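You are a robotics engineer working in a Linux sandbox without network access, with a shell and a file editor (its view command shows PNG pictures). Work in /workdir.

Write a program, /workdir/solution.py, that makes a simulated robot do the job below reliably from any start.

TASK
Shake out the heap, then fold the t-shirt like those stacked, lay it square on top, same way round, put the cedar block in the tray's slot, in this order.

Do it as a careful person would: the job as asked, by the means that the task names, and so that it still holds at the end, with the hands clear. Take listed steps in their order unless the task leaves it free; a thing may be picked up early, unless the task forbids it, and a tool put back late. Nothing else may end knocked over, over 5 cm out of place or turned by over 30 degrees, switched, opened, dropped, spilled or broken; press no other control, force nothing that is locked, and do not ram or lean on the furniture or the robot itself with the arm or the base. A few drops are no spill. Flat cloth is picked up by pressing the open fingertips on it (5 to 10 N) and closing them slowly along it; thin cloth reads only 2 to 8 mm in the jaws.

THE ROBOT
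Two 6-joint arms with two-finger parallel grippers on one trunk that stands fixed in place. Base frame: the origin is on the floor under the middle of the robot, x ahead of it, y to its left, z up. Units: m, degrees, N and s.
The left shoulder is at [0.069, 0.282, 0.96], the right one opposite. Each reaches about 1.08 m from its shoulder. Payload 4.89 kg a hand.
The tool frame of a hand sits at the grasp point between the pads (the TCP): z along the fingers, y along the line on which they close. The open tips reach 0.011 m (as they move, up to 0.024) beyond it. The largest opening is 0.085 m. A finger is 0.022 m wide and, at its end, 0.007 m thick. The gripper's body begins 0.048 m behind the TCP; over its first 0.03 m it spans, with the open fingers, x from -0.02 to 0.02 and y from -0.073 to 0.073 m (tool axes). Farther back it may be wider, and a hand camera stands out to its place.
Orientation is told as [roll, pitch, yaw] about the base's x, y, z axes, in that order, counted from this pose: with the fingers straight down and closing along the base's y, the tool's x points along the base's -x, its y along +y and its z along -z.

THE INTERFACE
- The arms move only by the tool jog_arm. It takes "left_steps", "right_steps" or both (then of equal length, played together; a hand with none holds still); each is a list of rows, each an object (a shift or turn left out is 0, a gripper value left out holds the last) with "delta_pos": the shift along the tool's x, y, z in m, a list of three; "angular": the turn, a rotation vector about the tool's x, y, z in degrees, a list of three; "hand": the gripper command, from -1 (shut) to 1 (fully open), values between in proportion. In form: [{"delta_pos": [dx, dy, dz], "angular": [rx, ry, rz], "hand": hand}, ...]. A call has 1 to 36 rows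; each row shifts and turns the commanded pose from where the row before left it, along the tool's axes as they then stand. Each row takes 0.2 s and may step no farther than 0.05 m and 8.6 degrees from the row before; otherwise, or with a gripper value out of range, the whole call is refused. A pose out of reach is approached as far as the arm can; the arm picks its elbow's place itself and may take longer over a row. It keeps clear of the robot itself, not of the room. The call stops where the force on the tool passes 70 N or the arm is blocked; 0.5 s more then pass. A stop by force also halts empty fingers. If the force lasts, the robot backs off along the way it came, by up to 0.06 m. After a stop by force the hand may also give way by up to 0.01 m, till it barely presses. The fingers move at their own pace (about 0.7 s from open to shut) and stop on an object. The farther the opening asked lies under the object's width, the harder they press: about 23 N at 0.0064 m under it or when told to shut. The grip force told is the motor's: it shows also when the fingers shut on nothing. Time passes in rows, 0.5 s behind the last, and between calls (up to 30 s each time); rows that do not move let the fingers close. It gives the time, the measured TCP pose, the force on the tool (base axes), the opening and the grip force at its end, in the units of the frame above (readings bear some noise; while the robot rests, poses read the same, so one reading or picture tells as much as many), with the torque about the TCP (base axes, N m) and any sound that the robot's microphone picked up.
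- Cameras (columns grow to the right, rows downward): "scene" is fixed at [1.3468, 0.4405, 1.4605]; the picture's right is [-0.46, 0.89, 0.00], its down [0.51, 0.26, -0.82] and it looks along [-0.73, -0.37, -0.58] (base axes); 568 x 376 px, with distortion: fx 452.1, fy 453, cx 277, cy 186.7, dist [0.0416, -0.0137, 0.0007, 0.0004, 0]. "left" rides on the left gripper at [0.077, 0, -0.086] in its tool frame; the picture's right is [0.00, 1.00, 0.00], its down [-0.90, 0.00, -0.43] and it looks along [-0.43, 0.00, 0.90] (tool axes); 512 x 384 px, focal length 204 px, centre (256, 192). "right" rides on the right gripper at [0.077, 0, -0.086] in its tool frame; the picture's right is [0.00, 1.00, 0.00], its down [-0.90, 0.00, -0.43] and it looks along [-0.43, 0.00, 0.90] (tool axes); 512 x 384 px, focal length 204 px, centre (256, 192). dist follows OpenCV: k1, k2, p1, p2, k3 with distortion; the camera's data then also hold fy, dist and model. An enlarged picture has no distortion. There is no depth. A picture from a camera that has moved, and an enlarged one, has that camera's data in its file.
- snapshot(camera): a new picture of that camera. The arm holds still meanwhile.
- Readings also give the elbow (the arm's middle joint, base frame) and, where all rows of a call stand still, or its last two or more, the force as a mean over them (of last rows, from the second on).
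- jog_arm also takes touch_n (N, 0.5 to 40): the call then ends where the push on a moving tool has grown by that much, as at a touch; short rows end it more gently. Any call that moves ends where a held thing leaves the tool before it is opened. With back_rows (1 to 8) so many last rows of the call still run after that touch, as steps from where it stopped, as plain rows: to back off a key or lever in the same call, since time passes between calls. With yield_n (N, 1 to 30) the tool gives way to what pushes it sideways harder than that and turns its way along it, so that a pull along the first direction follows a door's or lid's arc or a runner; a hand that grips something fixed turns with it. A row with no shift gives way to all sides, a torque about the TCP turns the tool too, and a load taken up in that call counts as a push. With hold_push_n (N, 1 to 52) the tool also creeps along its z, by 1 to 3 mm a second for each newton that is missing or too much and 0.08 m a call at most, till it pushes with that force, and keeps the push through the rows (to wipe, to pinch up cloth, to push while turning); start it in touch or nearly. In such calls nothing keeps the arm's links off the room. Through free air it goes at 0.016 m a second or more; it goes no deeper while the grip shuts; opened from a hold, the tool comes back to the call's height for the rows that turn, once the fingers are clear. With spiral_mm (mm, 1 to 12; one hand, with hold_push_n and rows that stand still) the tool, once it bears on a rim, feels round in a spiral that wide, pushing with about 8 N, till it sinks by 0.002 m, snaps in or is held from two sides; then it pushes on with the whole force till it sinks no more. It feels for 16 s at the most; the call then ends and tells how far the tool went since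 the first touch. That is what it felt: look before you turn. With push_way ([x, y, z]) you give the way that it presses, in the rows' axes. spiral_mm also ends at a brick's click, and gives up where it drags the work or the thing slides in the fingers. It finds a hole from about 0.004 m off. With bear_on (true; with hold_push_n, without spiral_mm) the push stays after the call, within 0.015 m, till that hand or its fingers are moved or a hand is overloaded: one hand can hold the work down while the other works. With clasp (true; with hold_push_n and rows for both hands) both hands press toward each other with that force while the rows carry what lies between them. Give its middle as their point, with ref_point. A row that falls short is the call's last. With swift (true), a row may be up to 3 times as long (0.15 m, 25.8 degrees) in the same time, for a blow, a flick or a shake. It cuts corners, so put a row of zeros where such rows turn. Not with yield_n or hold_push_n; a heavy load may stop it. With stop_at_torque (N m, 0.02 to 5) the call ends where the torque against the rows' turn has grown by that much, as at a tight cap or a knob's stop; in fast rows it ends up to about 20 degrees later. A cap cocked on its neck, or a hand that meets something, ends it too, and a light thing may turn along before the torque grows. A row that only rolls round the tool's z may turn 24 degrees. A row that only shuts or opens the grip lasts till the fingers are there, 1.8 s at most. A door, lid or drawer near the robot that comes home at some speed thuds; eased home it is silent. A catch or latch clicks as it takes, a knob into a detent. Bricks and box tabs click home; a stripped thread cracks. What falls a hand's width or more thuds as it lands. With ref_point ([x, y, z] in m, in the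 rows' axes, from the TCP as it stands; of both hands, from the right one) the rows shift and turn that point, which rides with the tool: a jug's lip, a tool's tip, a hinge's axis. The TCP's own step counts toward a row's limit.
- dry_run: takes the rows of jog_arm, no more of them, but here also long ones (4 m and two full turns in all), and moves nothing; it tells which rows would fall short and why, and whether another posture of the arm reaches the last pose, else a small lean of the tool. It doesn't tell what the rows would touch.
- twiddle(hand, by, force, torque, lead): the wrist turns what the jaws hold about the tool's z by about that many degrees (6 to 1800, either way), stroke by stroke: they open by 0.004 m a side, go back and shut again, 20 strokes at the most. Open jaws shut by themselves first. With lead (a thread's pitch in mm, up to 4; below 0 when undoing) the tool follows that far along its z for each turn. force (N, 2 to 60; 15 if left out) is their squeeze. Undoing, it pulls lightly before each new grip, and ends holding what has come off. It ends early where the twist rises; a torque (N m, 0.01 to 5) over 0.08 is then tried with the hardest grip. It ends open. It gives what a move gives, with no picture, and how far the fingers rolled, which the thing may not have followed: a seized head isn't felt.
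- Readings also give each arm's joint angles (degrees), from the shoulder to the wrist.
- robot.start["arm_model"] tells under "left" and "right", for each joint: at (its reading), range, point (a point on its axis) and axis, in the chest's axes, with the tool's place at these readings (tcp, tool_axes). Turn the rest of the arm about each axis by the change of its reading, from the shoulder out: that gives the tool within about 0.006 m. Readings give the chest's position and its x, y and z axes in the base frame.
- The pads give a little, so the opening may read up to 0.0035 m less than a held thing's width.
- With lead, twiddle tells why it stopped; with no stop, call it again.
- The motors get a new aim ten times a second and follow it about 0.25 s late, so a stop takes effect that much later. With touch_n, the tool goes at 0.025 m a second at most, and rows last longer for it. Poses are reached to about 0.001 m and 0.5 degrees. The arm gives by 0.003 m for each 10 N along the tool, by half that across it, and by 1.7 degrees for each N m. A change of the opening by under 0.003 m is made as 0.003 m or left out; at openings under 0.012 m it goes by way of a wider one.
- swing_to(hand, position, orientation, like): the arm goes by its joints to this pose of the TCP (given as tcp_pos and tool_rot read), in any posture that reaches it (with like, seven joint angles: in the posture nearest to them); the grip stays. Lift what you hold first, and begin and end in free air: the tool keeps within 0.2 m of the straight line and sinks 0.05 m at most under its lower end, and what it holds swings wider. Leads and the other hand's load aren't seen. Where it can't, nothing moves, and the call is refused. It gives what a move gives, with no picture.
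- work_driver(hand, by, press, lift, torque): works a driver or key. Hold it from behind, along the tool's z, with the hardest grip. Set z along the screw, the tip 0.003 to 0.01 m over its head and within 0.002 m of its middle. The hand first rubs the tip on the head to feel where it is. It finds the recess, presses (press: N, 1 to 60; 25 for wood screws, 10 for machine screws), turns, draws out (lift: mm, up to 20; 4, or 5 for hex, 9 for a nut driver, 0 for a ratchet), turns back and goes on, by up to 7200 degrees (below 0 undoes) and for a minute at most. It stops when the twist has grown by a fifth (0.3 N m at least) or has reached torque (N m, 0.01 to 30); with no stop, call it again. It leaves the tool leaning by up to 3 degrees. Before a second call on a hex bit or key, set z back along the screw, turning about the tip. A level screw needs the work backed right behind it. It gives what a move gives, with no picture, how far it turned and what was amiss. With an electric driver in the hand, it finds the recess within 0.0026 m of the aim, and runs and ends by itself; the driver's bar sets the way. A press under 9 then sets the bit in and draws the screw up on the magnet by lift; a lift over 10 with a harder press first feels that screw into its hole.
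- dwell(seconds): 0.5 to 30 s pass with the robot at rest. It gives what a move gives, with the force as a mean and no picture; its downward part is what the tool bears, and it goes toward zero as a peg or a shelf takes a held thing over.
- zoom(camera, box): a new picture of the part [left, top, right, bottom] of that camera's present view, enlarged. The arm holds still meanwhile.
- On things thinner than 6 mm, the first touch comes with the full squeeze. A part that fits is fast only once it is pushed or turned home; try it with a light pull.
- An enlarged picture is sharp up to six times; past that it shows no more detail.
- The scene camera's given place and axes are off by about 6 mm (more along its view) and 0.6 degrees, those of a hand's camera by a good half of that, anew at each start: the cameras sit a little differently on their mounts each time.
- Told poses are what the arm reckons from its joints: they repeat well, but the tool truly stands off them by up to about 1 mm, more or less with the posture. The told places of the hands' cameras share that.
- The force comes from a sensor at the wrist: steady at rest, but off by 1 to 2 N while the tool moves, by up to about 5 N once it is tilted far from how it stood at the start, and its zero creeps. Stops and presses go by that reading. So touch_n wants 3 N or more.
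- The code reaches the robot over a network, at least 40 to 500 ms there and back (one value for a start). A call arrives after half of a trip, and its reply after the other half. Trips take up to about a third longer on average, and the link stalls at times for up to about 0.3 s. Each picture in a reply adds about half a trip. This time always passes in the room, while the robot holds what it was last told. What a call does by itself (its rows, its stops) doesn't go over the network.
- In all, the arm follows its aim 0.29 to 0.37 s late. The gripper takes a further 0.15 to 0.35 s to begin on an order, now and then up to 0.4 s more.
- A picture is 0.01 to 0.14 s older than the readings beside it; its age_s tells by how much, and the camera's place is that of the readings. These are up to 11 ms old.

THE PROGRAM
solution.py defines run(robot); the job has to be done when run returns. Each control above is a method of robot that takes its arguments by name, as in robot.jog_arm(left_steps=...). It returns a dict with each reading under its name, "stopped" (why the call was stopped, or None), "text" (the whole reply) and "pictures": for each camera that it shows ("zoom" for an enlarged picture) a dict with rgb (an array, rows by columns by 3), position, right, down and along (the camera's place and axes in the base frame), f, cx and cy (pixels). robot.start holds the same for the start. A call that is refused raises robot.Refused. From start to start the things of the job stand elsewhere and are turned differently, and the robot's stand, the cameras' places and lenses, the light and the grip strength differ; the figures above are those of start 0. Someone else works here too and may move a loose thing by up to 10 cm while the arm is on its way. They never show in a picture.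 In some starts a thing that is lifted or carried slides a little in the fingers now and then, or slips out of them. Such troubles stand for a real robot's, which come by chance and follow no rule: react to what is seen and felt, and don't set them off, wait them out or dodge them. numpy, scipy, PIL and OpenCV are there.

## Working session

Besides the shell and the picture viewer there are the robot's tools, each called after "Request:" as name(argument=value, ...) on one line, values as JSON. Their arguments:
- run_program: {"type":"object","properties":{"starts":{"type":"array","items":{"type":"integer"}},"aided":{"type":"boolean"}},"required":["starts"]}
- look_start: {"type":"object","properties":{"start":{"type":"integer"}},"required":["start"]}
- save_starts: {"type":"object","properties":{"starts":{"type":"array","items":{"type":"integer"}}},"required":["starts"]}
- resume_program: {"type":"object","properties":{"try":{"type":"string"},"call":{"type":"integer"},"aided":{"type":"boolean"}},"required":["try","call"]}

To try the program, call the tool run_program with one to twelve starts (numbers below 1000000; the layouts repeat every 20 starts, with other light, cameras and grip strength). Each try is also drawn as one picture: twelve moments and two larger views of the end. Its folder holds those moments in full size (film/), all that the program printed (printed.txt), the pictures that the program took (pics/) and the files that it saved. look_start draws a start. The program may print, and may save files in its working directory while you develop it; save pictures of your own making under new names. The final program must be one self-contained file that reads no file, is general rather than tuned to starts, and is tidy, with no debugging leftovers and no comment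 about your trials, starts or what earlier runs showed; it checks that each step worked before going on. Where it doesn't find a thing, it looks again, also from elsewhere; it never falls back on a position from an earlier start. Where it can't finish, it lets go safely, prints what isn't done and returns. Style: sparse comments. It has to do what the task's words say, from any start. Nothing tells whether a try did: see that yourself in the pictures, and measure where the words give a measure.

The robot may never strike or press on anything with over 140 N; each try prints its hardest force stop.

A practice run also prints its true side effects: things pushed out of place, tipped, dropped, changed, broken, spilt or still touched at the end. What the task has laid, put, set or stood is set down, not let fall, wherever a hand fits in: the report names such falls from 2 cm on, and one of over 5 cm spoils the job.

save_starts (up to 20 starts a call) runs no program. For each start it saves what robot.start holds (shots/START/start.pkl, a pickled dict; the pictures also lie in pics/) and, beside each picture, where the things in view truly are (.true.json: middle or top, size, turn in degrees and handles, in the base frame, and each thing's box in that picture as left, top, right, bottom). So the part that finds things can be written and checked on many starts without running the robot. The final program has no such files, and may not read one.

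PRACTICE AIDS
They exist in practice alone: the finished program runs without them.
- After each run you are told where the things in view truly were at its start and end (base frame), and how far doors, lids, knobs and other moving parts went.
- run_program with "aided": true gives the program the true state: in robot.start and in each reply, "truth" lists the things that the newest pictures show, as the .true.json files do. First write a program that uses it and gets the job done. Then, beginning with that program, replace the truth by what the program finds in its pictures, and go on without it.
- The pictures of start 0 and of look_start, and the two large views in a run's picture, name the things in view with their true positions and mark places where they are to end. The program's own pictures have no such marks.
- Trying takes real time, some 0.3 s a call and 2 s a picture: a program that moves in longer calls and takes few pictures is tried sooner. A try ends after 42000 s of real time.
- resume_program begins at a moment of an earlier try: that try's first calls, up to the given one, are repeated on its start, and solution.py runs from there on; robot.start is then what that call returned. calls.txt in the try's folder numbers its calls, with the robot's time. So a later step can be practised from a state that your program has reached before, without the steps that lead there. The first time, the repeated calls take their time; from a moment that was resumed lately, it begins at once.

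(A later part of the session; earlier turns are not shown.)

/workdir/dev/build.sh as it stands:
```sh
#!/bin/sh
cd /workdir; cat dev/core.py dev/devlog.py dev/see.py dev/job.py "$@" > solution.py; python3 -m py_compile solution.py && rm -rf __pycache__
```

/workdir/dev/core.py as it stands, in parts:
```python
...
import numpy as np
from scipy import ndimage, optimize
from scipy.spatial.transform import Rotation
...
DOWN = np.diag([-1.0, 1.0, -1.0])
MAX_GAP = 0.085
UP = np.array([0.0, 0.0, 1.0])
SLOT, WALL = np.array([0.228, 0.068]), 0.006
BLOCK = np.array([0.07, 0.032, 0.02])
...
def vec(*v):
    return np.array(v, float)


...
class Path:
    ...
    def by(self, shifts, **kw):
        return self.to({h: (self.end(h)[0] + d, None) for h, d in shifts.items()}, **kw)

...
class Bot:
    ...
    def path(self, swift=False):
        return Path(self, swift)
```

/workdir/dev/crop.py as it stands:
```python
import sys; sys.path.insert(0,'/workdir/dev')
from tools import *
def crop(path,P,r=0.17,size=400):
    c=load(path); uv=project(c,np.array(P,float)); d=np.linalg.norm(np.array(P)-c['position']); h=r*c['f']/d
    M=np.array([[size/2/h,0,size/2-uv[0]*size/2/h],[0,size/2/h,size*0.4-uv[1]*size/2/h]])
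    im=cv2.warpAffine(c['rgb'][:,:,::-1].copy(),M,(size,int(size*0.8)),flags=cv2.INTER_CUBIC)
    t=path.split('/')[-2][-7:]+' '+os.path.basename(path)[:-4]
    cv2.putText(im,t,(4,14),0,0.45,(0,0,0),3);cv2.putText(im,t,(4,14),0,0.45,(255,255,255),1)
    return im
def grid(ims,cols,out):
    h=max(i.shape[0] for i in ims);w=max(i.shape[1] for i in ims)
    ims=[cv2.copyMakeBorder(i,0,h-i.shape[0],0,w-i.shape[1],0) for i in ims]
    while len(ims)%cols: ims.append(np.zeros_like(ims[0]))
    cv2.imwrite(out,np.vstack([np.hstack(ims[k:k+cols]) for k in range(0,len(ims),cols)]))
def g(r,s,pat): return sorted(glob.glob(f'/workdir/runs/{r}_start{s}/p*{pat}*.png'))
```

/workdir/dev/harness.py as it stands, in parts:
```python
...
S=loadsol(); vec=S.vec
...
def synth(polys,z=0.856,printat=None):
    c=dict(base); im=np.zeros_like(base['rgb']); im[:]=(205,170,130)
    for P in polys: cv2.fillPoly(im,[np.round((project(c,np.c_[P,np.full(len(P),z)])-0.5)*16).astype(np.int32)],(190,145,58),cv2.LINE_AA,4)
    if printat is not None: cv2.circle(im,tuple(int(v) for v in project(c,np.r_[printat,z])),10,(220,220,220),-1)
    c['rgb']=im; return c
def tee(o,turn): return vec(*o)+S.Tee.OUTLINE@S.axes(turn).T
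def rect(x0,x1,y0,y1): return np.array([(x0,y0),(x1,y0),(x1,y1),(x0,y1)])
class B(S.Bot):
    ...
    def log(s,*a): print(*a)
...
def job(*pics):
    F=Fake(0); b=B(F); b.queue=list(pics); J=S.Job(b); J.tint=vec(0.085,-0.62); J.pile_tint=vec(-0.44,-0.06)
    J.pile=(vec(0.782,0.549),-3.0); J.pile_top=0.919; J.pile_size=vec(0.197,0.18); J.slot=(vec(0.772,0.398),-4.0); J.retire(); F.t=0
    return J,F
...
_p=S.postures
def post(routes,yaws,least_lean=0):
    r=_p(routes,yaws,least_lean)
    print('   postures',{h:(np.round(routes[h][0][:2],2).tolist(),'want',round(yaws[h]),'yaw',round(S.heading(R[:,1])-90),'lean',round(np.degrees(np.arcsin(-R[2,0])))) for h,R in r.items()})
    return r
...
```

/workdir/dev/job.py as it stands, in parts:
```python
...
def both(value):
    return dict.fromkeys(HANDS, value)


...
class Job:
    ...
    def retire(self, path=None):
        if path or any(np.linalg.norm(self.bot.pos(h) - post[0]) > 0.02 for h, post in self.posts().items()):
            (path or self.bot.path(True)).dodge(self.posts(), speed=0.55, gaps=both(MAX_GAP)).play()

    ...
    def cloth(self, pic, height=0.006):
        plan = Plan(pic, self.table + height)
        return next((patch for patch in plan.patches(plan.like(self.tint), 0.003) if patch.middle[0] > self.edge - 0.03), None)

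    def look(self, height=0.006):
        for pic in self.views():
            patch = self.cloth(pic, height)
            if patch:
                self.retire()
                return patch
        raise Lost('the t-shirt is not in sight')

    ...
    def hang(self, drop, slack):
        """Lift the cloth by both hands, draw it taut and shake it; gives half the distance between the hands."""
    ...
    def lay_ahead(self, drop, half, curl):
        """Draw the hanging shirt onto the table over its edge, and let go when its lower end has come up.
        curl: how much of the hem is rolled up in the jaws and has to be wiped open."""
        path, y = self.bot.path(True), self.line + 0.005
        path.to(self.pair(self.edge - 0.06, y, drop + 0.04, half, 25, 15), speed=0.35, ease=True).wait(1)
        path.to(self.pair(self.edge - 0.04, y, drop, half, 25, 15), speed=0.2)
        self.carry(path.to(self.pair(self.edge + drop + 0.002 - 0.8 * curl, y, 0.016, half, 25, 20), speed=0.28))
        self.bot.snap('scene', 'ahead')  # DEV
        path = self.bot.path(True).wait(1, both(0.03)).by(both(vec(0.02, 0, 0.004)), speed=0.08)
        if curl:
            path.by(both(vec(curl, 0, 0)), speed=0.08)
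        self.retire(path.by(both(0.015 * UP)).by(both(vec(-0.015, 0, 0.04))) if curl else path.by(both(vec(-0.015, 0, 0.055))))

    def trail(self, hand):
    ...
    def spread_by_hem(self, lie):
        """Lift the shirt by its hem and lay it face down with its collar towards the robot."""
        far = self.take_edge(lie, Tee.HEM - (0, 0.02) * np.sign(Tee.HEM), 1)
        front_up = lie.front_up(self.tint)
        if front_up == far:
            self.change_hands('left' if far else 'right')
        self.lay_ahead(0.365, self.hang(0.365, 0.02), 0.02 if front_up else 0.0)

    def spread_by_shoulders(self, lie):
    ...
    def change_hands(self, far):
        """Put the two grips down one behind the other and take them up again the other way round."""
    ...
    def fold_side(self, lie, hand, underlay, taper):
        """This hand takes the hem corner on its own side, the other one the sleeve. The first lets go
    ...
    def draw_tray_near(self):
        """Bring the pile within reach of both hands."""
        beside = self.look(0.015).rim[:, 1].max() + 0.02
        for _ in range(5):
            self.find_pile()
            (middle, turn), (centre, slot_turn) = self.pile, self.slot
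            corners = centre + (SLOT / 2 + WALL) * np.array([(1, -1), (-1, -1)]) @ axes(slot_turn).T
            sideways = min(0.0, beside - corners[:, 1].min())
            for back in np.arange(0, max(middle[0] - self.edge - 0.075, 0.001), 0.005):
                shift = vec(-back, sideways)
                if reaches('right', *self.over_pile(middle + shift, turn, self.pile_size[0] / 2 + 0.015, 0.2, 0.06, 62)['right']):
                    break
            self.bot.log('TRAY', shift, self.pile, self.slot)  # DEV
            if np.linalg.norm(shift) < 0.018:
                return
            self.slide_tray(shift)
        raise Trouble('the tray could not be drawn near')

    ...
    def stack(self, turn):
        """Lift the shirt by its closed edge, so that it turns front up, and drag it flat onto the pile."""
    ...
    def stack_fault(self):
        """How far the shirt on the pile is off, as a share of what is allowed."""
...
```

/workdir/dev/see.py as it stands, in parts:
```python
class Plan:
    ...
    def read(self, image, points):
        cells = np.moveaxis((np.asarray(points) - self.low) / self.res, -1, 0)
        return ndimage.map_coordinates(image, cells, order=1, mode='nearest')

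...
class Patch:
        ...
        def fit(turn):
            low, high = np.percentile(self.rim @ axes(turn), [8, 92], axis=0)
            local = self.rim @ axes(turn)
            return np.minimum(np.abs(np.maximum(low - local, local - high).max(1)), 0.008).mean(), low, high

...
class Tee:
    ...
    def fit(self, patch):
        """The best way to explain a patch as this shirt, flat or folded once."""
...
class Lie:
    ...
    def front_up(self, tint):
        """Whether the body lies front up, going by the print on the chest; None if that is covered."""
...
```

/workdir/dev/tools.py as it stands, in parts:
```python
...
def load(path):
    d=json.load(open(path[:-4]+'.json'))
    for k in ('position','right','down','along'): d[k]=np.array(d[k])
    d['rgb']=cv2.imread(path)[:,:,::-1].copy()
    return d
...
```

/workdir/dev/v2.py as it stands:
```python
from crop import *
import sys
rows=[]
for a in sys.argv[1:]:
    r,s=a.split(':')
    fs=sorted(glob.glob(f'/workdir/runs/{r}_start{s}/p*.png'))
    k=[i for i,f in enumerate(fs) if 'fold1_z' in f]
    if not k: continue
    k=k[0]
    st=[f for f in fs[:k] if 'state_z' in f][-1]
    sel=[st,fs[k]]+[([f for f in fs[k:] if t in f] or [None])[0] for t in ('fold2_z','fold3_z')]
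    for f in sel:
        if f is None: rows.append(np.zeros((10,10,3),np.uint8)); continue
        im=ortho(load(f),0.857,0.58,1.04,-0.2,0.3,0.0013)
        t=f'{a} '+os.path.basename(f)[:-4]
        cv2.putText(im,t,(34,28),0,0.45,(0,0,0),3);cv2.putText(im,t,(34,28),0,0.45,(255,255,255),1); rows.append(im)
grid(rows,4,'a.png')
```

```bash
cd /workdir/dev; python3 - <<'E'
s=open('core.py').read()
s=s.replace("MAX_GAP = 0.085\n","MAX_GAP = 0.085\nROOM = 0.02\n").replace("from scipy import ndimage, optimize","from scipy import ndimage")
open('core.py','w').write(s)
s=open('job.py').read()
def rep(a,b):
    global s
    assert s.count(a)==1,(s.count(a),a); s=s.replace(a,b)
rep("""        if curl:
            path.by(both(vec(curl, 0, 0)), speed=0.08)
        self.retire(path.by(both(0.015 * UP)).by(both(vec(-0.015, 0, 0.04))) if curl else path.by(both(vec(-0.015, 0, 0.055))))
""","""        self.retire(path.by(both(vec(curl, 0, 0)), speed=0.08).by(both(vec(-0.015, 0, 0.055))))
""")
rep("""        front_up = lie.front_up(self.tint)
        if front_up == far:
            self.change_hands('left' if far else 'right')
        self.lay_ahead(0.365, self.hang(0.365, 0.02), 0.02 if front_up else 0.0)
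""","""        turn_round = lie.front_up(self.tint) == far
        if turn_round:
            self.change_hands('left' if far else 'right')
        self.lay_ahead(0.365, self.hang(0.365, 0.02), 0.02 if turn_round == far else 0.0)
""")
open('job.py','w').write(s)
s=open('harness.py').read()
s=s.replace("def post(routes,yaws,least_lean=0):\n    r=_p(routes,yaws,least_lean)","def post(routes,yaws,least_lean=0,room=0.02):\n    r=_p(routes,yaws,least_lean,room)")
open('harness.py','w').write(s)
E
grep -n optimize *.py | grep -v "^t\|_0" ; sh build.sh; cat fake.py | head -70; cat > t22.py <<'E'
from harness import *
def case(name,pics,f):
    print('==',name); J,F=job(*pics)
    try: f(J)
    except S.Trouble as e: print('TROUBLE',e)
    print('   t=%.1f calls=%d'%(F.t,F.n))
pic=load(glob.glob('/workdir/runs/013_start7/p25_*.png')[0]); flat=load(glob.glob('/workdir/runs/013_start7/p17_*.png')[0])
nums=[float(x) for x in __import__('re').findall(r'-?\d+\.\d+',[l for l in open('/workdir/runs/013_start7/log.txt') if l.startswith('survey')][0])]
for room in (0.02,0.032,0.044):
    def f(J):
        J.tint=vec(*nums[2:4]); lie=J.tee.fit(J.cloth(flat)); J.room=room; J.fold_side(lie,'right',0.008,0.017)
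    case('side %g'%room,[pic],f)
def st(J):
    J.pile=(vec(0.72,0.385),-8.0); J.stack(0.0); print(J.stack_fault())
case('stack',[synth([rect(0.61,0.8,-0.033,0.133)])],st)
def st(J):
    J.pile=(vec(0.737,0.352),6.0); J.stack(-4.0)
case('stack',[synth([rect(0.63,0.83,-0.03,0.13)])],st)
pic=load(glob.glob('/workdir/runs/013_start2/p11_*.png')[0]); p2=load(glob.glob('/workdir/runs/013_start2/p13_*.png')[0])
nums=[float(x) for x in __import__('re').findall(r'-?\d+\.\d+',[l for l in open('/workdir/runs/013_start2/log.txt') if l.startswith('survey')][0])]
def f(J):
    J.tint=vec(*nums[2:4]); J.spread_by_hem(J.tee.fit(J.look()))
case('swap',[pic,p2],f)
E
python3 t22.py
```

```text
"""Kinematics-only stand-in: checks row limits, reach and hand clearance."""
import sys,pickle,os,json
sys.path.insert(0,'/workdir/dev')
from tools import *
class Refused(Exception): pass
class Fake:
    Refused=Refused
    def __init__(s,n=0,truth=None,render=None):
        s.start=pickle.load(open(f'/workdir/shots/{n}/start.pkl','rb'))
        T={}
        for c in ['scene','left','right']:
            for t in json.load(open(f'/workdir/shots/{n}/pics/000_{c}.true.json'))['things']: T[t['name']]=t
        s.start['truth']=list(T.values());s.truthf=truth;s.render=render
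        s.arm={h:Arm(h) for h in ('left','right')};s.t=0
        s.q={h:np.array(s.start[h+'_joint angles'])[[0,1,3,4,5,6]] for h in s.arm}
        s.p={h:np.array(s.start[h+'_tcp_pos']) for h in s.arm};s.R={h:rpy(*s.start[h+'_tool_rot']) for h in s.arm}
        s.g={h:0.085 for h in s.arm};s.n=0
    def reply(s):
        r={'stopped':None,'text':'','clock':s.t,'pictures':{}}
        for h in s.arm:
            r[h+'_tcp_pos']=s.p[h].tolist();r[h+'_tool_rot']=Rot.from_matrix(s.R[h]@R0).as_euler('xyz',degrees=True).tolist()
            r[h+'_force']=[0,0,0];r[h+'_finger_gap']=max(s.g[h],0.005);r[h+'_joint angles']=np.insert(s.q[h],2,0).tolist();r[h+'_grasp_force']=0;r[h+'_wrist_torque']=[0,0,0]
        r['truth']=s.truthf(s) if s.truthf else s.start['truth']
        return r
    def caps(s,h):
        p,R,pts,ax=s.arm[h].fk(s.q[h]);w=p-0.242*R[:,2]
        return [(p+0.015*R[:,2],p-0.04*R[:,2],0.02),(p-0.07*R[:,2],w,0.05),(w,pts[4],0.055),(pts[4],pts[3],0.055),(pts[3],pts[2],0.055),(p+R@[0.07,0,-0.09],p+R@[0.03,0,-0.1],0.025)]
    def jog_arm(s,left_steps=None,right_steps=None,swift=False,**k):
        S={h:v for h,v in (('left',left_steps),('right',right_steps)) if v}
        n=len(next(iter(S.values())));assert n<=36 and all(len(v)==n for v in S.values());s.n+=1
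        warn={}
        for i in range(n):
            for h,v in S.items():
                d=np.array(v[i].get('delta_pos',[0,0,0]));a=np.array(v[i].get('angular',[0,0,0]))
                assert np.linalg.norm(d)<=(0.15 if swift else 0.05) and np.linalg.norm(a)<=(25.8 if swift else 8.6),(d,a)
                s.p[h]=s.p[h]+s.R[h]@d;s.R[h]=s.R[h]@Rot.from_rotvec(a,degrees=True).as_matrix()
                if 'hand' in v[i]: s.g[h]=(v[i]['hand']+1)/2*0.085
                q,e=s.arm[h].ik(s.p[h],s.R[h],s.q[h],30)
                if np.abs(q-s.q[h]).max()>(45 if swift else 25): warn[h+' jump']=(i,np.round(q-s.q[h]))
                s.q[h]=q
                if e>1e-3 or q[2]<10: warn[h+' reach']=(i,np.round(s.p[h],3),round(e,3),np.round(q))
                if abs(q[4])<15 or abs(q[4])>165: warn[h+' wrist']=(i,np.round(q))
                for j,(a_,b_,r) in enumerate(s.caps(h)[1:]):
                    for c in (a_,b_):
                        if c[0]+r>0.605 and c[2]-r<0.85: warn[h+' table']=(i,j,np.round(c,3))
            t=np.linspace(0,1,8)[:,None]
            m=min(np.linalg.norm((a+t*(b-a))[:,None]-(c+t*(d-c))[None],axis=2).min()-r1-r2 for a,b,r1 in s.caps('left') for c,d,r2 in s.caps('right'))
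            if m<0.005: warn['arms']=(i,round(m,3))
        if warn: print('WARN call',s.n,warn)
        s.t+=0.2*n+0.8
        return s.reply()
    def dwell(s,seconds):
        s.t+=seconds+0.3;s.n+=1;return s.reply()
    def snapshot(s,camera):
        s.t+=0.4;s.n+=1;p=dict(s.start['pictures'][camera])
        if camera!='scene':
            R=s.R[camera];p.update(position=s.p[camera]+R@[0.077,0,-0.086],right=R@[0,1,0],down=R@[-0.9023,0,-0.4311],along=R@[-0.4311,0,0.9023])
        if s.render: p['rgb']=s.render(s,p)
        return {'stopped':None,'text':'','pictures':{camera:p}}
    def zoom(s,camera,box):
        p=s.snapshot(camera)['pictures'][camera];k=512/(box[2]-box[0])
        p.update(f=p['f']*k,cx=(p['cx']-box[0])*k,cy=(p['cy']-box[1])*k)
        if s.render: p['rgb']=s.render(s,p)
        return {'stopped':None,'text':'','pictures':{'zoom':p}}
def loadsol(path='/workdir/solution.py'):
    import importlib.util
    sp=importlib.util.spec_from_file_location('sol',path);m=importlib.util.module_from_spec(sp);sp.loader.exec_module(m);return m
== side 0.02
   postures {'right': ([0.96, -0.08], 'want', 0, 'yaw', 15, 'lean', 30), 'left': ([0.72, -0.11], 'want', 0, 'yaw', 0, 'lean', 35)}
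FOLD held right [0.075 0.085 0.093] 0.09703242527032796
FOLD held right [0.075 0.085 0.093] 0.09703242527032796
FOLD held right [0.075 0.085 0.093] 0.09703242527032796
   t=17.2 calls=9
== side 0.032
   postures {'right': ([0.96, -0.08], 'want', 0, 'yaw', 30, 'lean', 30), 'left': ([0.72, -0.11], 'want', 0, 'yaw', 0, 'lean', 30)}
FOLD held right [0.075 0.085 0.093] 0.09703242527032796
FOLD held right [0.075 0.085 0.093] 0.09703242527032796
FOLD held right [0.075 0.085 0.093] 0.09703242527032796
   t=17.2 calls=9
== side 0.044
   postures {'right': ([0.96, -0.08], 'want', 0, 'yaw', 45, 'lean', 30), 'left': ([0.72, -0.11], 'want', 0, 'yaw', 0, 'lean', 25)}
FOLD held right [0.075 0.085 0.093] 0.09703242527032796
FOLD held right [0.075 0.085 0.093] 0.09703242527032796
FOLD held right [0.075 0.085 0.093] 0.09703242527032796
   t=17.2 calls=9
== stack
   postures {'left': ([0.79, 0.1], 'want', -90, 'yaw', -90, 'lean', 25), 'right': ([0.79, 0.01], 'want', 90, 'yaw', 90, 'lean', 25)}
WARN call 4 {'right reach': (16, array([0.803, 0.32 , 1.114]), np.float64(0.0), array([ 42.,  77.,   2., 142., 110., -67.]))}
WARN call 5 {'right reach': (0, array([0.803, 0.32 , 1.114]), np.float64(0.0), array([ 42.,  77.,   2., 142., 110., -67.]))}
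inf
   t=17.6 calls=8
== stack
   postures {'left': ([0.82, 0.09], 'want', -94, 'yaw', -94, 'lean', 25), 'right': ([0.82, 0.0], 'want', 86, 'yaw', 86, 'lean', 25)}
   t=14.6 calls=6
== swap
   postures {'left': ([0.87, 0.13], 'want', -94, 'yaw', -94, 'lean', 0), 'right': ([0.85, -0.12], 'want', 86, 'yaw', 86, 'lean', 0)}
   postures {'left': ([0.9, -0.04], 'want', -180, 'yaw', -180, 'lean', -25), 'right': ([0.67, -0.04], 'want', 0, 'yaw', 0, 'lean', 25)}
   postures {'right': ([0.9, -0.05], 'want', 180, 'yaw', -180, 'lean', -10), 'left': ([0.67, -0.07], 'want', 0, 'yaw', 0, 'lean', 10)}
   t=34.0 calls=12
```

```bash
cd /workdir/dev; sed -i "s/self.pile_size\[0\] \/ 2 + 0.015, 0.2, 0.06, 62)/self.pile_size[0] \/ 2 + 0.015, 0.19, 0.046, 62)/" job.py; grep -n "0.046, 62" job.py; sh build.sh; python3 t16.py | grep -c WARN
```

```text
529:                if reaches('right', *self.over_pile(middle + shift, turn, self.pile_size[0] / 2 + 0.015, 0.19, 0.046, 62)['right']):
0
```

Request:
run_program(starts=[4,5,6,9,8,10], aided=true)

```text
start 4: the program ran to its end; ended at 237 s after 142 calls; force stops 0; side effects: none; picture: runs/014_start4/film.png
truly, at the start (base frame, m): yellow t-shirt middle [0.821, 0.065, 0.887], its own corners (two of the hem, then the upper outer ends) [[0.888, 0.098, 0.854], [0.819, 0.1, 0.852], [0.756, 0.138, 0.855], [0.856, -0.025, 0.855]], the middle of its top edge [0.758, 0.02, 0.859], 18% lying open; cedar block middle [0.721, -0.262, 0.86], turned -61.0 degrees; tray's slot top [0.752, 0.392, 0.858], turned -92.0 degrees
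truly, at the end (base frame, m): yellow t-shirt middle [0.756, 0.543, 0.934], its own corners (two of the hem, then the upper outer ends) [[0.839, 0.593, 0.928], [0.831, 0.524, 0.926], [0.81, 0.538, 0.937], [0.792, 0.539, 0.928]], the middle of its top edge [0.863, 0.541, 0.916], 29% lying open; cedar block middle [0.751, 0.392, 0.868], turned -92.0 degrees; tray's slot top [0.751, 0.394, 0.858], turned -92.0 degrees; eyelet press lever middle [1.045, -0.23, 1.149], turned to -0.0 degrees (shut 0.0, open 50.0)
truly, parts that move: eyelet press lever turns from 0 (shut) to 50 (open) degrees: -0 at the start, -0 to -0 on the way, -0 at the end; work table second drawer slides from 0 (shut) to 296 (open) mm: 0 at the start, 0 to 0 on the way, 0 at the end; work table third drawer slides from 0 (shut) to 296 (open) mm: 0 at the start, 0 to 0 on the way, 0 at the end; eyelet press ram slides from 0 (shut) to 22 (open) mm: -0 at the start, -0 to -0 on the way, -0 at the end; label printer print button slides from 0 (shut) to 2 (open) mm: -0 at the start, -0 to -0 on the way, -0 at the end; label printer power switch turns from -7 (shut) to 7 (open) degrees: -7 at the start, -7 to -7 on the way, -7 at the end; parcel scale tare button slides from 0 (shut) to 2 (open) mm: -0 at the start, -0 to -0 on the way, -0 at the end; label printer lid turns from 0 (shut) to 100 (open) degrees: -0 at the start, -0 to -0 on the way, -0 at the end
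Done: the t-shirt is on the pile and the cedar block in the slot.

start 5: the program ran to its end; ended at 207 s after 87 calls; force stops 0; side effects: child tee is still touched; picture: runs/014_start5/film.png
truly, at the start (base frame, m): yellow t-shirt middle [0.821, 0.065, 0.887], its own corners (two of the hem, then the upper outer ends) [[0.888, 0.097, 0.854], [0.819, 0.099, 0.852], [0.757, 0.137, 0.855], [0.856, -0.025, 0.855]], the middle of its top edge [0.758, 0.02, 0.859], 18% lying open; cedar block middle [0.703, -0.238, 0.86], turned -89.0 degrees; tray's slot top [0.752, 0.385, 0.858], turned -87.0 degrees; folded green t-shirt middle [0.743, 0.536, 0.909], turned -86.0 degrees; folded white t-shirt middle [0.744, 0.544, 0.888], turned -85.0 degrees; wooden tray middle [0.745, 0.494, 0.859], turned -87.0 degrees; folded blue t-shirt middle [0.739, 0.535, 0.868], turned -88.0 degrees
truly, at the end (base frame, m): yellow t-shirt middle [0.78, 0.071, 0.858], its own corners (two of the hem, then the upper outer ends) [[0.969, 0.076, 0.872], [0.959, 0.05, 0.868], [0.695, 0.061, 0.887], [0.667, 0.085, 0.872]], the middle of its top edge [0.604, 0.08, 0.852], 51% lying open; cedar block middle [0.703, -0.238, 0.86], turned -89.0 degrees; tray's slot top [0.752, 0.385, 0.858], turned -87.0 degrees; eyelet press ram middle [1.07, -0.23, 0.959], slid to -0.0 (shut 0.0, open 0.022); label printer power switch middle [1.29, 0.04, 0.922], turned to -7.0 degrees (shut -7.0, open 7.0); eyelet press lever middle [1.045, -0.23, 1.149], turned to -0.0 degrees (shut 0.0, open 50.0); label printer middle [1.305, -0.01, 0.884], turned -90.0 degrees; parcel scale middle [1.35, 0.21, 0.859], turned -90.0 degrees; label printer lid middle [1.366, -0.01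, 0.945], turned to -0.0 degrees (shut 0.0, open 100.0); wooden tray middle [0.745, 0.494, 0.859], turned -87.0 degrees
truly, parts that move: eyelet press lever turns from 0 (shut) to 50 (open) degrees: -0 at the start, -0 to -0 on the way, -0 at the end; work table second drawer slides from 0 (shut) to 296 (open) mm: 0 at the start, 0 to 0 on the way, 0 at the end; work table third drawer slides from 0 (shut) to 296 (open) mm: 0 at the start, 0 to 0 on the way, 0 at the end; eyelet press ram slides from 0 (shut) to 22 (open) mm: -0 at the start, -0 to -0 on the way, -0 at the end; label printer power switch turns from -7 (shut) to 7 (open) degrees: -7 at the start, -7 to -7 on the way, -7 at the end; heat press heat dial turns from 0 (shut) to 180 (open) degrees: 0 at the start, 0 to 0 on the way, 0 at the end; label printer lid turns from 0 (shut) to 100 (open) degrees: -0 at the start, -0 to -0 on the way, -0 at the end
cap

start 6: the program ran to its end; ended at 205 s after 110 calls; force stops 0; side effects: child tee is still touched; picture: runs/014_start6/film.png
truly, at the start (base frame, m): yellow t-shirt middle [0.821, 0.065, 0.887], its own corners (two of the hem, then the upper outer ends) [[0.888, 0.097, 0.854], [0.819, 0.099, 0.852], [0.757, 0.137, 0.855], [0.856, -0.025, 0.855]], the middle of its top edge [0.758, 0.02, 0.859], 18% lying open; cedar block middle [0.737, -0.242, 0.86], turned -62.0 degrees; tray's slot top [0.793, 0.362, 0.858], turned -80.0 degrees
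truly, at the end (base frame, m): yellow t-shirt middle [0.73, 0.045, 0.865], its own corners (two of the hem, then the upper outer ends) [[0.638, 0.066, 0.863], [0.65, 0.032, 0.867], [0.713, 0.002, 0.871], [0.716, 0.04, 0.866]], the middle of its top edge [0.631, 0.047, 0.852], 27% lying open; cedar block middle [0.737, -0.242, 0.86], turned -62.0 degrees; tray's slot top [0.793, 0.362, 0.858], turned -80.0 degrees; wooden tray middle [0.774, 0.47, 0.859], turned -80.0 degrees; folded blue t-shirt middle [0.762, 0.512, 0.868], turned -81.0 degrees; folded green t-shirt middle [0.767, 0.511, 0.909], turned -80.0 degrees; folded white t-shirt middle [0.767, 0.52, 0.888], turned -79.0 degrees
truly, parts that move: eyelet press lever turns from 0 (shut) to 50 (open) degrees: -0 at the start, -0 to -0 on the way, -0 at the end; work table second drawer slides from 0 (shut) to 296 (open) mm: 0 at the start, 0 to 0 on the way, 0 at the end; work table third drawer slides from 0 (shut) to 296 (open) mm: 0 at the start, 0 to 0 on the way, 0 at the end; eyelet press ram slides from 0 (shut) to 22 (open) mm: -0 at the start, -0 to -0 on the way, -0 at the end; label printer power switch turns from -7 (shut) to 7 (open) degrees: -7 at the start, -7 to -7 on the way, -7 at the end; label printer lid turns from 0 (shut) to 100 (open) degrees: -0 at the start, -0 to -0 on the way, -0 at the end
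cap

start 9: the program ran to its end; ended at 229 s after 103 calls; force stops 0; side effects: bundle tray was pushed out of place; picture: runs/014_start9/film.png
truly, at the start (base frame, m): yellow t-shirt middle [0.821, 0.065, 0.887], its own corners (two of the hem, then the upper outer ends) [[0.888, 0.097, 0.854], [0.819, 0.099, 0.852], [0.757, 0.137, 0.855], [0.856, -0.025, 0.855]], the middle of its top edge [0.758, 0.02, 0.859], 18% lying open; cedar block middle [0.706, -0.246, 0.86], turned -94.0 degrees; tray's slot top [0.78, 0.398, 0.858], turned -91.0 degrees
truly, at the end (base frame, m): yellow t-shirt middle [0.737, 0.342, 0.932], its own corners (two of the hem, then the upper outer ends) [[0.822, 0.416, 0.927], [0.83, 0.304, 0.925], [0.765, 0.368, 0.924], [0.762, 0.301, 0.938]], the middle of its top edge [0.841, 0.332, 0.921], 30% lying open; cedar block middle [0.706, -0.246, 0.86], turned -94.0 degrees; tray's slot top [0.745, 0.19, 0.858], turned -91.0 degrees; folded green t-shirt middle [0.747, 0.341, 0.909], turned -90.0 degrees; folded white t-shirt middle [0.748, 0.346, 0.888], turned -89.0 degrees; wooden tray middle [0.746, 0.299, 0.859], turned -91.0 degrees; folded blue t-shirt middle [0.743, 0.34, 0.868], turned -92.0 degrees; eyelet press lever middle [1.045, -0.23, 1.149], turned to -0.0 degrees (shut 0.0, open 50.0)
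truly, parts that move: eyelet press lever turns from 0 (shut) to 50 (open) degrees: -0 at the start, -0 to -0 on the way, -0 at the end; work table second drawer slides from 0 (shut) to 296 (open) mm: 0 at the start, 0 to 0 on the way, 0 at the end; work table third drawer slides from 0 (shut) to 296 (open) mm: 0 at the start, 0 to 0 on the way, 0 at the end; eyelet press ram slides from 0 (shut) to 22 (open) mm: -0 at the start, -0 to -0 on the way, -0 at the end; label printer power switch turns from -7 (shut) to 7 (open) degrees: -7 at the start, -7 to -7 on the way, -7 at the end; label printer lid turns from 0 (shut) to 100 (open) degrees: -0 at the start, -0 to -0 on the way, -0 at the end
Gripping again: a hand got no hold of the cloth
Gripping again: a hand got no hold of the cloth
cap

start 8: the program ran to its end; ended at 177 s after 66 calls; force stops 0; side effects: child tee is still touched; picture: runs/014_start8/film.png
truly, at the start (base frame, m): yellow t-shirt middle [0.819, 0.076, 0.887], its own corners (two of the hem, then the upper outer ends) [[0.752, 0.043, 0.854], [0.821, 0.041, 0.852], [0.883, 0.003, 0.855], [0.784, 0.165, 0.855]], the middle of its top edge [0.882, 0.12, 0.859], 18% lying open; cedar block middle [0.71, -0.234, 0.86], turned -75.0 degrees; tray's slot top [0.758, 0.366, 0.858], turned -96.0 degrees; folded green t-shirt middle [0.775, 0.516, 0.909], turned -96.0 degrees
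truly, at the end (base frame, m): yellow t-shirt middle [0.794, 0.072, 1.162], its own corners (two of the hem, then the upper outer ends) [[0.788, 0.292, 1.242], [0.824, 0.101, 1.11], [0.79, -0.169, 1.236], [0.801, 0.181, 0.983]], the middle of its top edge [0.792, -0.038, 1.066], 19% lying open; cedar block middle [0.71, -0.234, 0.86], turned -75.0 degrees; tray's slot top [0.758, 0.366, 0.858], turned -96.0 degrees; eyelet press lever middle [1.045, -0.23, 1.149], turned to -0.0 degrees (shut 0.0, open 50.0); folded green t-shirt middle [0.775, 0.516, 0.909], turned -96.0 degrees; eyelet press ram middle [1.07, -0.23, 0.959], slid to -0.0 (shut 0.0, open 0.022); folded white t-shirt middle [0.776, 0.52, 0.888], turned -95.0 degrees; wooden tray middle [0.77, 0.474, 0.859], turned -96.0 degrees; folded blue t-shirt middle [0.77, 0.515, 0.868], turned -98.0 degrees
truly, parts that move: eyelet press lever turns from 0 (shut) to 50 (open) degrees: -0 at the start, -0 to -0 on the way, -0 at the end; work table third drawer slides from 0 (shut) to 296 (open) mm: 0 at the start, 0 to 0 on the way, 0 at the end; work table second drawer slides from 0 (shut) to 296 (open) mm: 0 at the start, 0 to 0 on the way, 0 at the end; eyelet press ram slides from 0 (shut) to 22 (open) mm: -0 at the start, -0 to -0 on the way, -0 at the end; label printer power switch turns from -7 (shut) to 7 (open) degrees: -7 at the start, -7 to -7 on the way, -7 at the end; heat press heat dial turns from 0 (shut) to 180 (open) degrees: 0 at the start, 0 to 0 on the way, 0 at the end
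Spreading the t-shirt again: the left hand has lost the cloth
cap

start 10: the program ran to its end; ended at 220 s after 99 calls; force stops 0; side effects: none; picture: runs/014_start10/film.png
truly, at the start (base frame, m): yellow t-shirt middle [0.819, 0.076, 0.887], its own corners (two of the hem, then the upper outer ends) [[0.752, 0.043, 0.854], [0.821, 0.041, 0.852], [0.883, 0.003, 0.855], [0.784, 0.165, 0.855]], the middle of its top edge [0.882, 0.12, 0.859], 18% lying open; cedar block middle [0.734, -0.266, 0.86], turned -91.0 degrees; tray's slot top [0.74, 0.387, 0.858], turned -94.0 degrees; wooden tray middle [0.747, 0.496, 0.859], turned -94.0 degrees; folded green t-shirt middle [0.751, 0.538, 0.909], turned -94.0 degrees; folded white t-shirt middle [0.752, 0.543, 0.888], turned -93.0 degrees; folded blue t-shirt middle [0.746, 0.537, 0.868], turned -95.0 degrees
truly, at the end (base frame, m): yellow t-shirt middle [0.726, 0.042, 0.864], its own corners (two of the hem, then the upper outer ends) [[0.641, 0.042, 0.855], [0.646, 0.02, 0.859], [0.73, 0.008, 0.87], [0.718, 0.057, 0.876]], the middle of its top edge [0.631, 0.045, 0.852], 27% lying open; cedar block middle [0.734, -0.266, 0.86], turned -91.0 degrees; tray's slot top [0.74, 0.387, 0.858], turned -94.0 degrees; wooden tray middle [0.747, 0.496, 0.859], turned -94.0 degrees; folded green t-shirt middle [0.751, 0.538, 0.909], turned -94.0 degrees; folded blue t-shirt middle [0.746, 0.537, 0.868], turned -95.0 degrees; folded white t-shirt middle [0.752, 0.543, 0.888], turned -93.0 degrees; work table second drawer middle [0.775, 0.395, 0.704], slid to 0.0 (shut 0.0, open 0.296); eyelet press lever middle [1.045, -0.23, 1.149], turned to -0.0 degrees (shut 0.0, open 50.0)
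truly, parts that move: eyelet press lever turns from 0 (shut) to 50 (open) degrees: -0 at the start, -0 to -0 on the way, -0 at the end; work table second drawer slides from 0 (shut) to 296 (open) mm: 0 at the start, 0 to 0 on the way, 0 at the end; work table third drawer slides from 0 (shut) to 296 (open) mm: 0 at the start, 0 to 0 on the way, 0 at the end; eyelet press ram slides from 0 (shut) to 22 (open) mm: -0 at the start, -0 to -0 on the way, -0 at the end; parcel scale tare button slides from 0 (shut) to 2 (open) mm: -0 at the start, -0 to -0 on the way, -0 at the end; label printer power switch turns from -7 (shut) to 7 (open) degrees: -7 at the start, -7 to -7 on the way, -7 at the end; label printer lid turns from 0 (shut) to 100 (open) degrees: -0 at the start, -0 to -0 on the way, -0 at the end
cap
```

```bash
cd /workdir; for n in 4 5 6 9 8 10; do echo == $n $(grep -oE "real=[0-9]+" runs/014_start$n/log.txt | cut -d= -f2 | paste -sd+ | python3 -c "print(eval(input()))"); grep -E "^(STATE|TROUBLE|FOLD|TRAY|STACKED)" runs/014_start$n/log.txt | sed -E 's/ sh (True|False)//; s/off \[.*\] //' | cut -c1-230; done; cd dev; python3 v2.py 014:4 014:5 014:6 014:9 014:10; python3 t18.py | grep 014
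```

```text
== 4 5692
STATE misfit 32.583 area 0.022 flat True origin [0.512, 0.04] d [0.985, -0.173] front True hem False False
STATE misfit 3.652 area 0.076 flat False origin [0.474, 0.022] d [0.999, 0.043] front True hem True False
STATE misfit 10.512 area 0.108 flat True origin [0.603, 0.038] d [0.997, 0.072] front False hem True True
FOLD held left [0.005, 0.002, -0.003] 0.011
FOLD held left [-0.005, -0.004, -0.007] 0.003
FOLD held right [0.008, 0.009, -0.002] 0.015
FOLD held right [-0.005, -0.011, -0.008] 0.001
FOLD sides [[-0.005, -0.004, -0.007, -0.01, -0.019, -0.017], [0.001, -0.003, -0.007, -0.004, -0.011, -0.024]]
FOLD cross [0.186, 0.173] 0.953 4.153
TRAY [-0.015, -0.195] ([0.754, 0.543], -2.0) ([0.752, 0.393], -2.0)
TRAY [-0.005, -0.002] ([0.74, 0.35], -2.0) ([0.738, 0.2], -2.0)
STACKED [-0.09, -0.088] [0.1, 0.091] [-0.093, -0.091] [0.112, 0.098] [0.01, 0.004] [0.011, 0.002] [0.329, 0.246, 0.668, 0.257, 0.267] ([0.74, 0.35], -2.0) [0.196, 0.179]
== 5 6124
STATE misfit 33.32 area 0.023 flat True origin [1.022, 0.332] d [-0.374, -0.927] front True hem False False
STATE misfit 13.279 area 0.055 flat False origin [0.424, 0.146] d [0.882, -0.472] front True hem False False
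STATE misfit 6.318 area 0.09 flat False origin [0.519, 0.022] d [0.997, 0.073] front True hem True False
STATE misfit 4.995 area 0.117 flat True origin [0.592, 0.083] d [0.996, -0.092] front False hem True True
FOLD held left [-0.004, -0.006, -0.004] 0.004
FOLD held right [-0.002, -0.006, -0.008] 0.004
FOLD sides [[-0.004, -0.004, -0.003, -0.0, -0.001, -0.006], [-0.005, -0.01, -0.01, -0.013, -0.02, -0.029]]
== 6 6287
STATE misfit 33.411 area 0.022 flat True origin [0.686, -0.23] d [0.287, 0.958] front True hem False False
STATE misfit 3.615 area 0.078 flat False origin [0.503, 0.036] d [0.999, -0.045] front True hem True False
STATE misfit 8.282 area 0.108 flat False origin [0.605, 0.053] d [0.998, -0.062] front False hem False False
STATE misfit 9.014 area 0.107 flat False origin [0.626, 0.049] d [0.998, 0.07] front False hem False False
STATE misfit 4.975 area 0.105 flat False origin [0.595, 0.041] d [0.997, 0.075] front False hem True False
STATE misfit 5.657 area 0.117 flat True origin [0.615, 0.04] d [0.999, 0.045] front False hem True True
FOLD held left [0.003, -0.0, -0.006] 0.009
FOLD held left [-0.005, -0.006, -0.01] 0.002
FOLD held right [-0.006, -0.006, -0.008] 0.002
FOLD sides [[-0.003, -0.005, -0.008, -0.009, -0.012, -0.021], [-0.008, -0.007, -0.007, -0.008, -0.011, -0.017]]
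== 9 6042
STATE misfit 33.413 area 0.022 flat True origin [1.007, 0.338] d [-0.357, -0.934] front True hem False False
STATE misfit 4.126 area 0.078 flat False origin [0.485, 0.028] d [1.0, -0.031] front True hem True False
STATE misfit 3.228 area 0.118 flat True origin [0.588, 0.033] d [0.999, 0.036] front False hem True True
FOLD held left [-0.006, -0.008, -0.011] 0.001
FOLD held right [-0.005, -0.004, -0.007] 0.003
FOLD sides [[-0.008, -0.01, -0.011, -0.009, -0.008, -0.01], [-0.006, -0.006, -0.009, -0.011, -0.018, -0.028]]
FOLD cross [0.185, 0.17] 0.975 2.074
TRAY [-0.035, -0.209] ([0.777, 0.55], -1.0) ([0.779, 0.398], -0.5)
TRAY [-0.0, -0.002] ([0.742, 0.342], 0.0) ([0.745, 0.19], 0.0)
== 8 6247
STATE misfit 32.84 area 0.022 flat True origin [0.712, 0.185] d [-0.041, -0.999] front True hem False False
TROUBLE the left hand has lost the cloth
STATE misfit 11.813 area 0.061 flat False origin [0.45, -0.029] d [0.884, 0.468] front False hem False False
STATE misfit 11.523 area 0.059 flat False origin [0.447, -0.054] d [0.831, 0.556] front False hem False False
== 10 5873
STATE misfit 32.594 area 0.021 flat True origin [0.716, 0.181] d [-0.039, -0.999] front True hem False False
STATE misfit 4.822 area 0.077 flat False origin [0.522, 0.033] d [0.979, 0.205] front False hem True False
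STATE misfit 8.104 area 0.104 flat False origin [0.636, 0.049] d [1.0, 0.024] front False hem False False
STATE misfit 9.272 area 0.107 flat True origin [0.612, 0.051] d [1.0, -0.019] front False hem True False
STATE misfit 5.828 area 0.111 flat True origin [0.615, 0.039] d [0.999, 0.039] front False hem True True
FOLD held left [-0.002, -0.008, -0.013] 0.003
FOLD held right [-0.004, -0.005, -0.006] 0.004
FOLD sides [[-0.0, -0.006, -0.012, -0.012, -0.017, -0.024], [-0.006, -0.007, -0.008, -0.007, -0.009, -0.014]]
FOLD cross [0.186, 0.171] 0.942 2.248
TRAY [-0.01, -0.188] ([0.753, 0.534], -3.5) ([0.745, 0.387], -4.0)
014_start4   strip [27, 19] cross [5, -8] [11, 28] top 0.896 pile [[83, 51], [78, -17]] z [928, 926] neck [109, -1] top 0.956
014_start9   strip [34, -10] cross [30, -22] [-4, -2] top 0.894 pile [[80, 74], [88, -38]] z [927, 925] neck [99, -10] top 0.953
014_start4   [['0.0045', '0.0048'], [-1.9, -0.5], ['0.0045', '0.0048']] span 0.110 z [np.float64(1.108), np.float64(1.108)]
014_start9   [['0.0062', '0.0062'], [-0.3, -1.2], ['0.0062', '0.0062']] span 0.112 z [np.float64(1.11), np.float64(1.107)]
```

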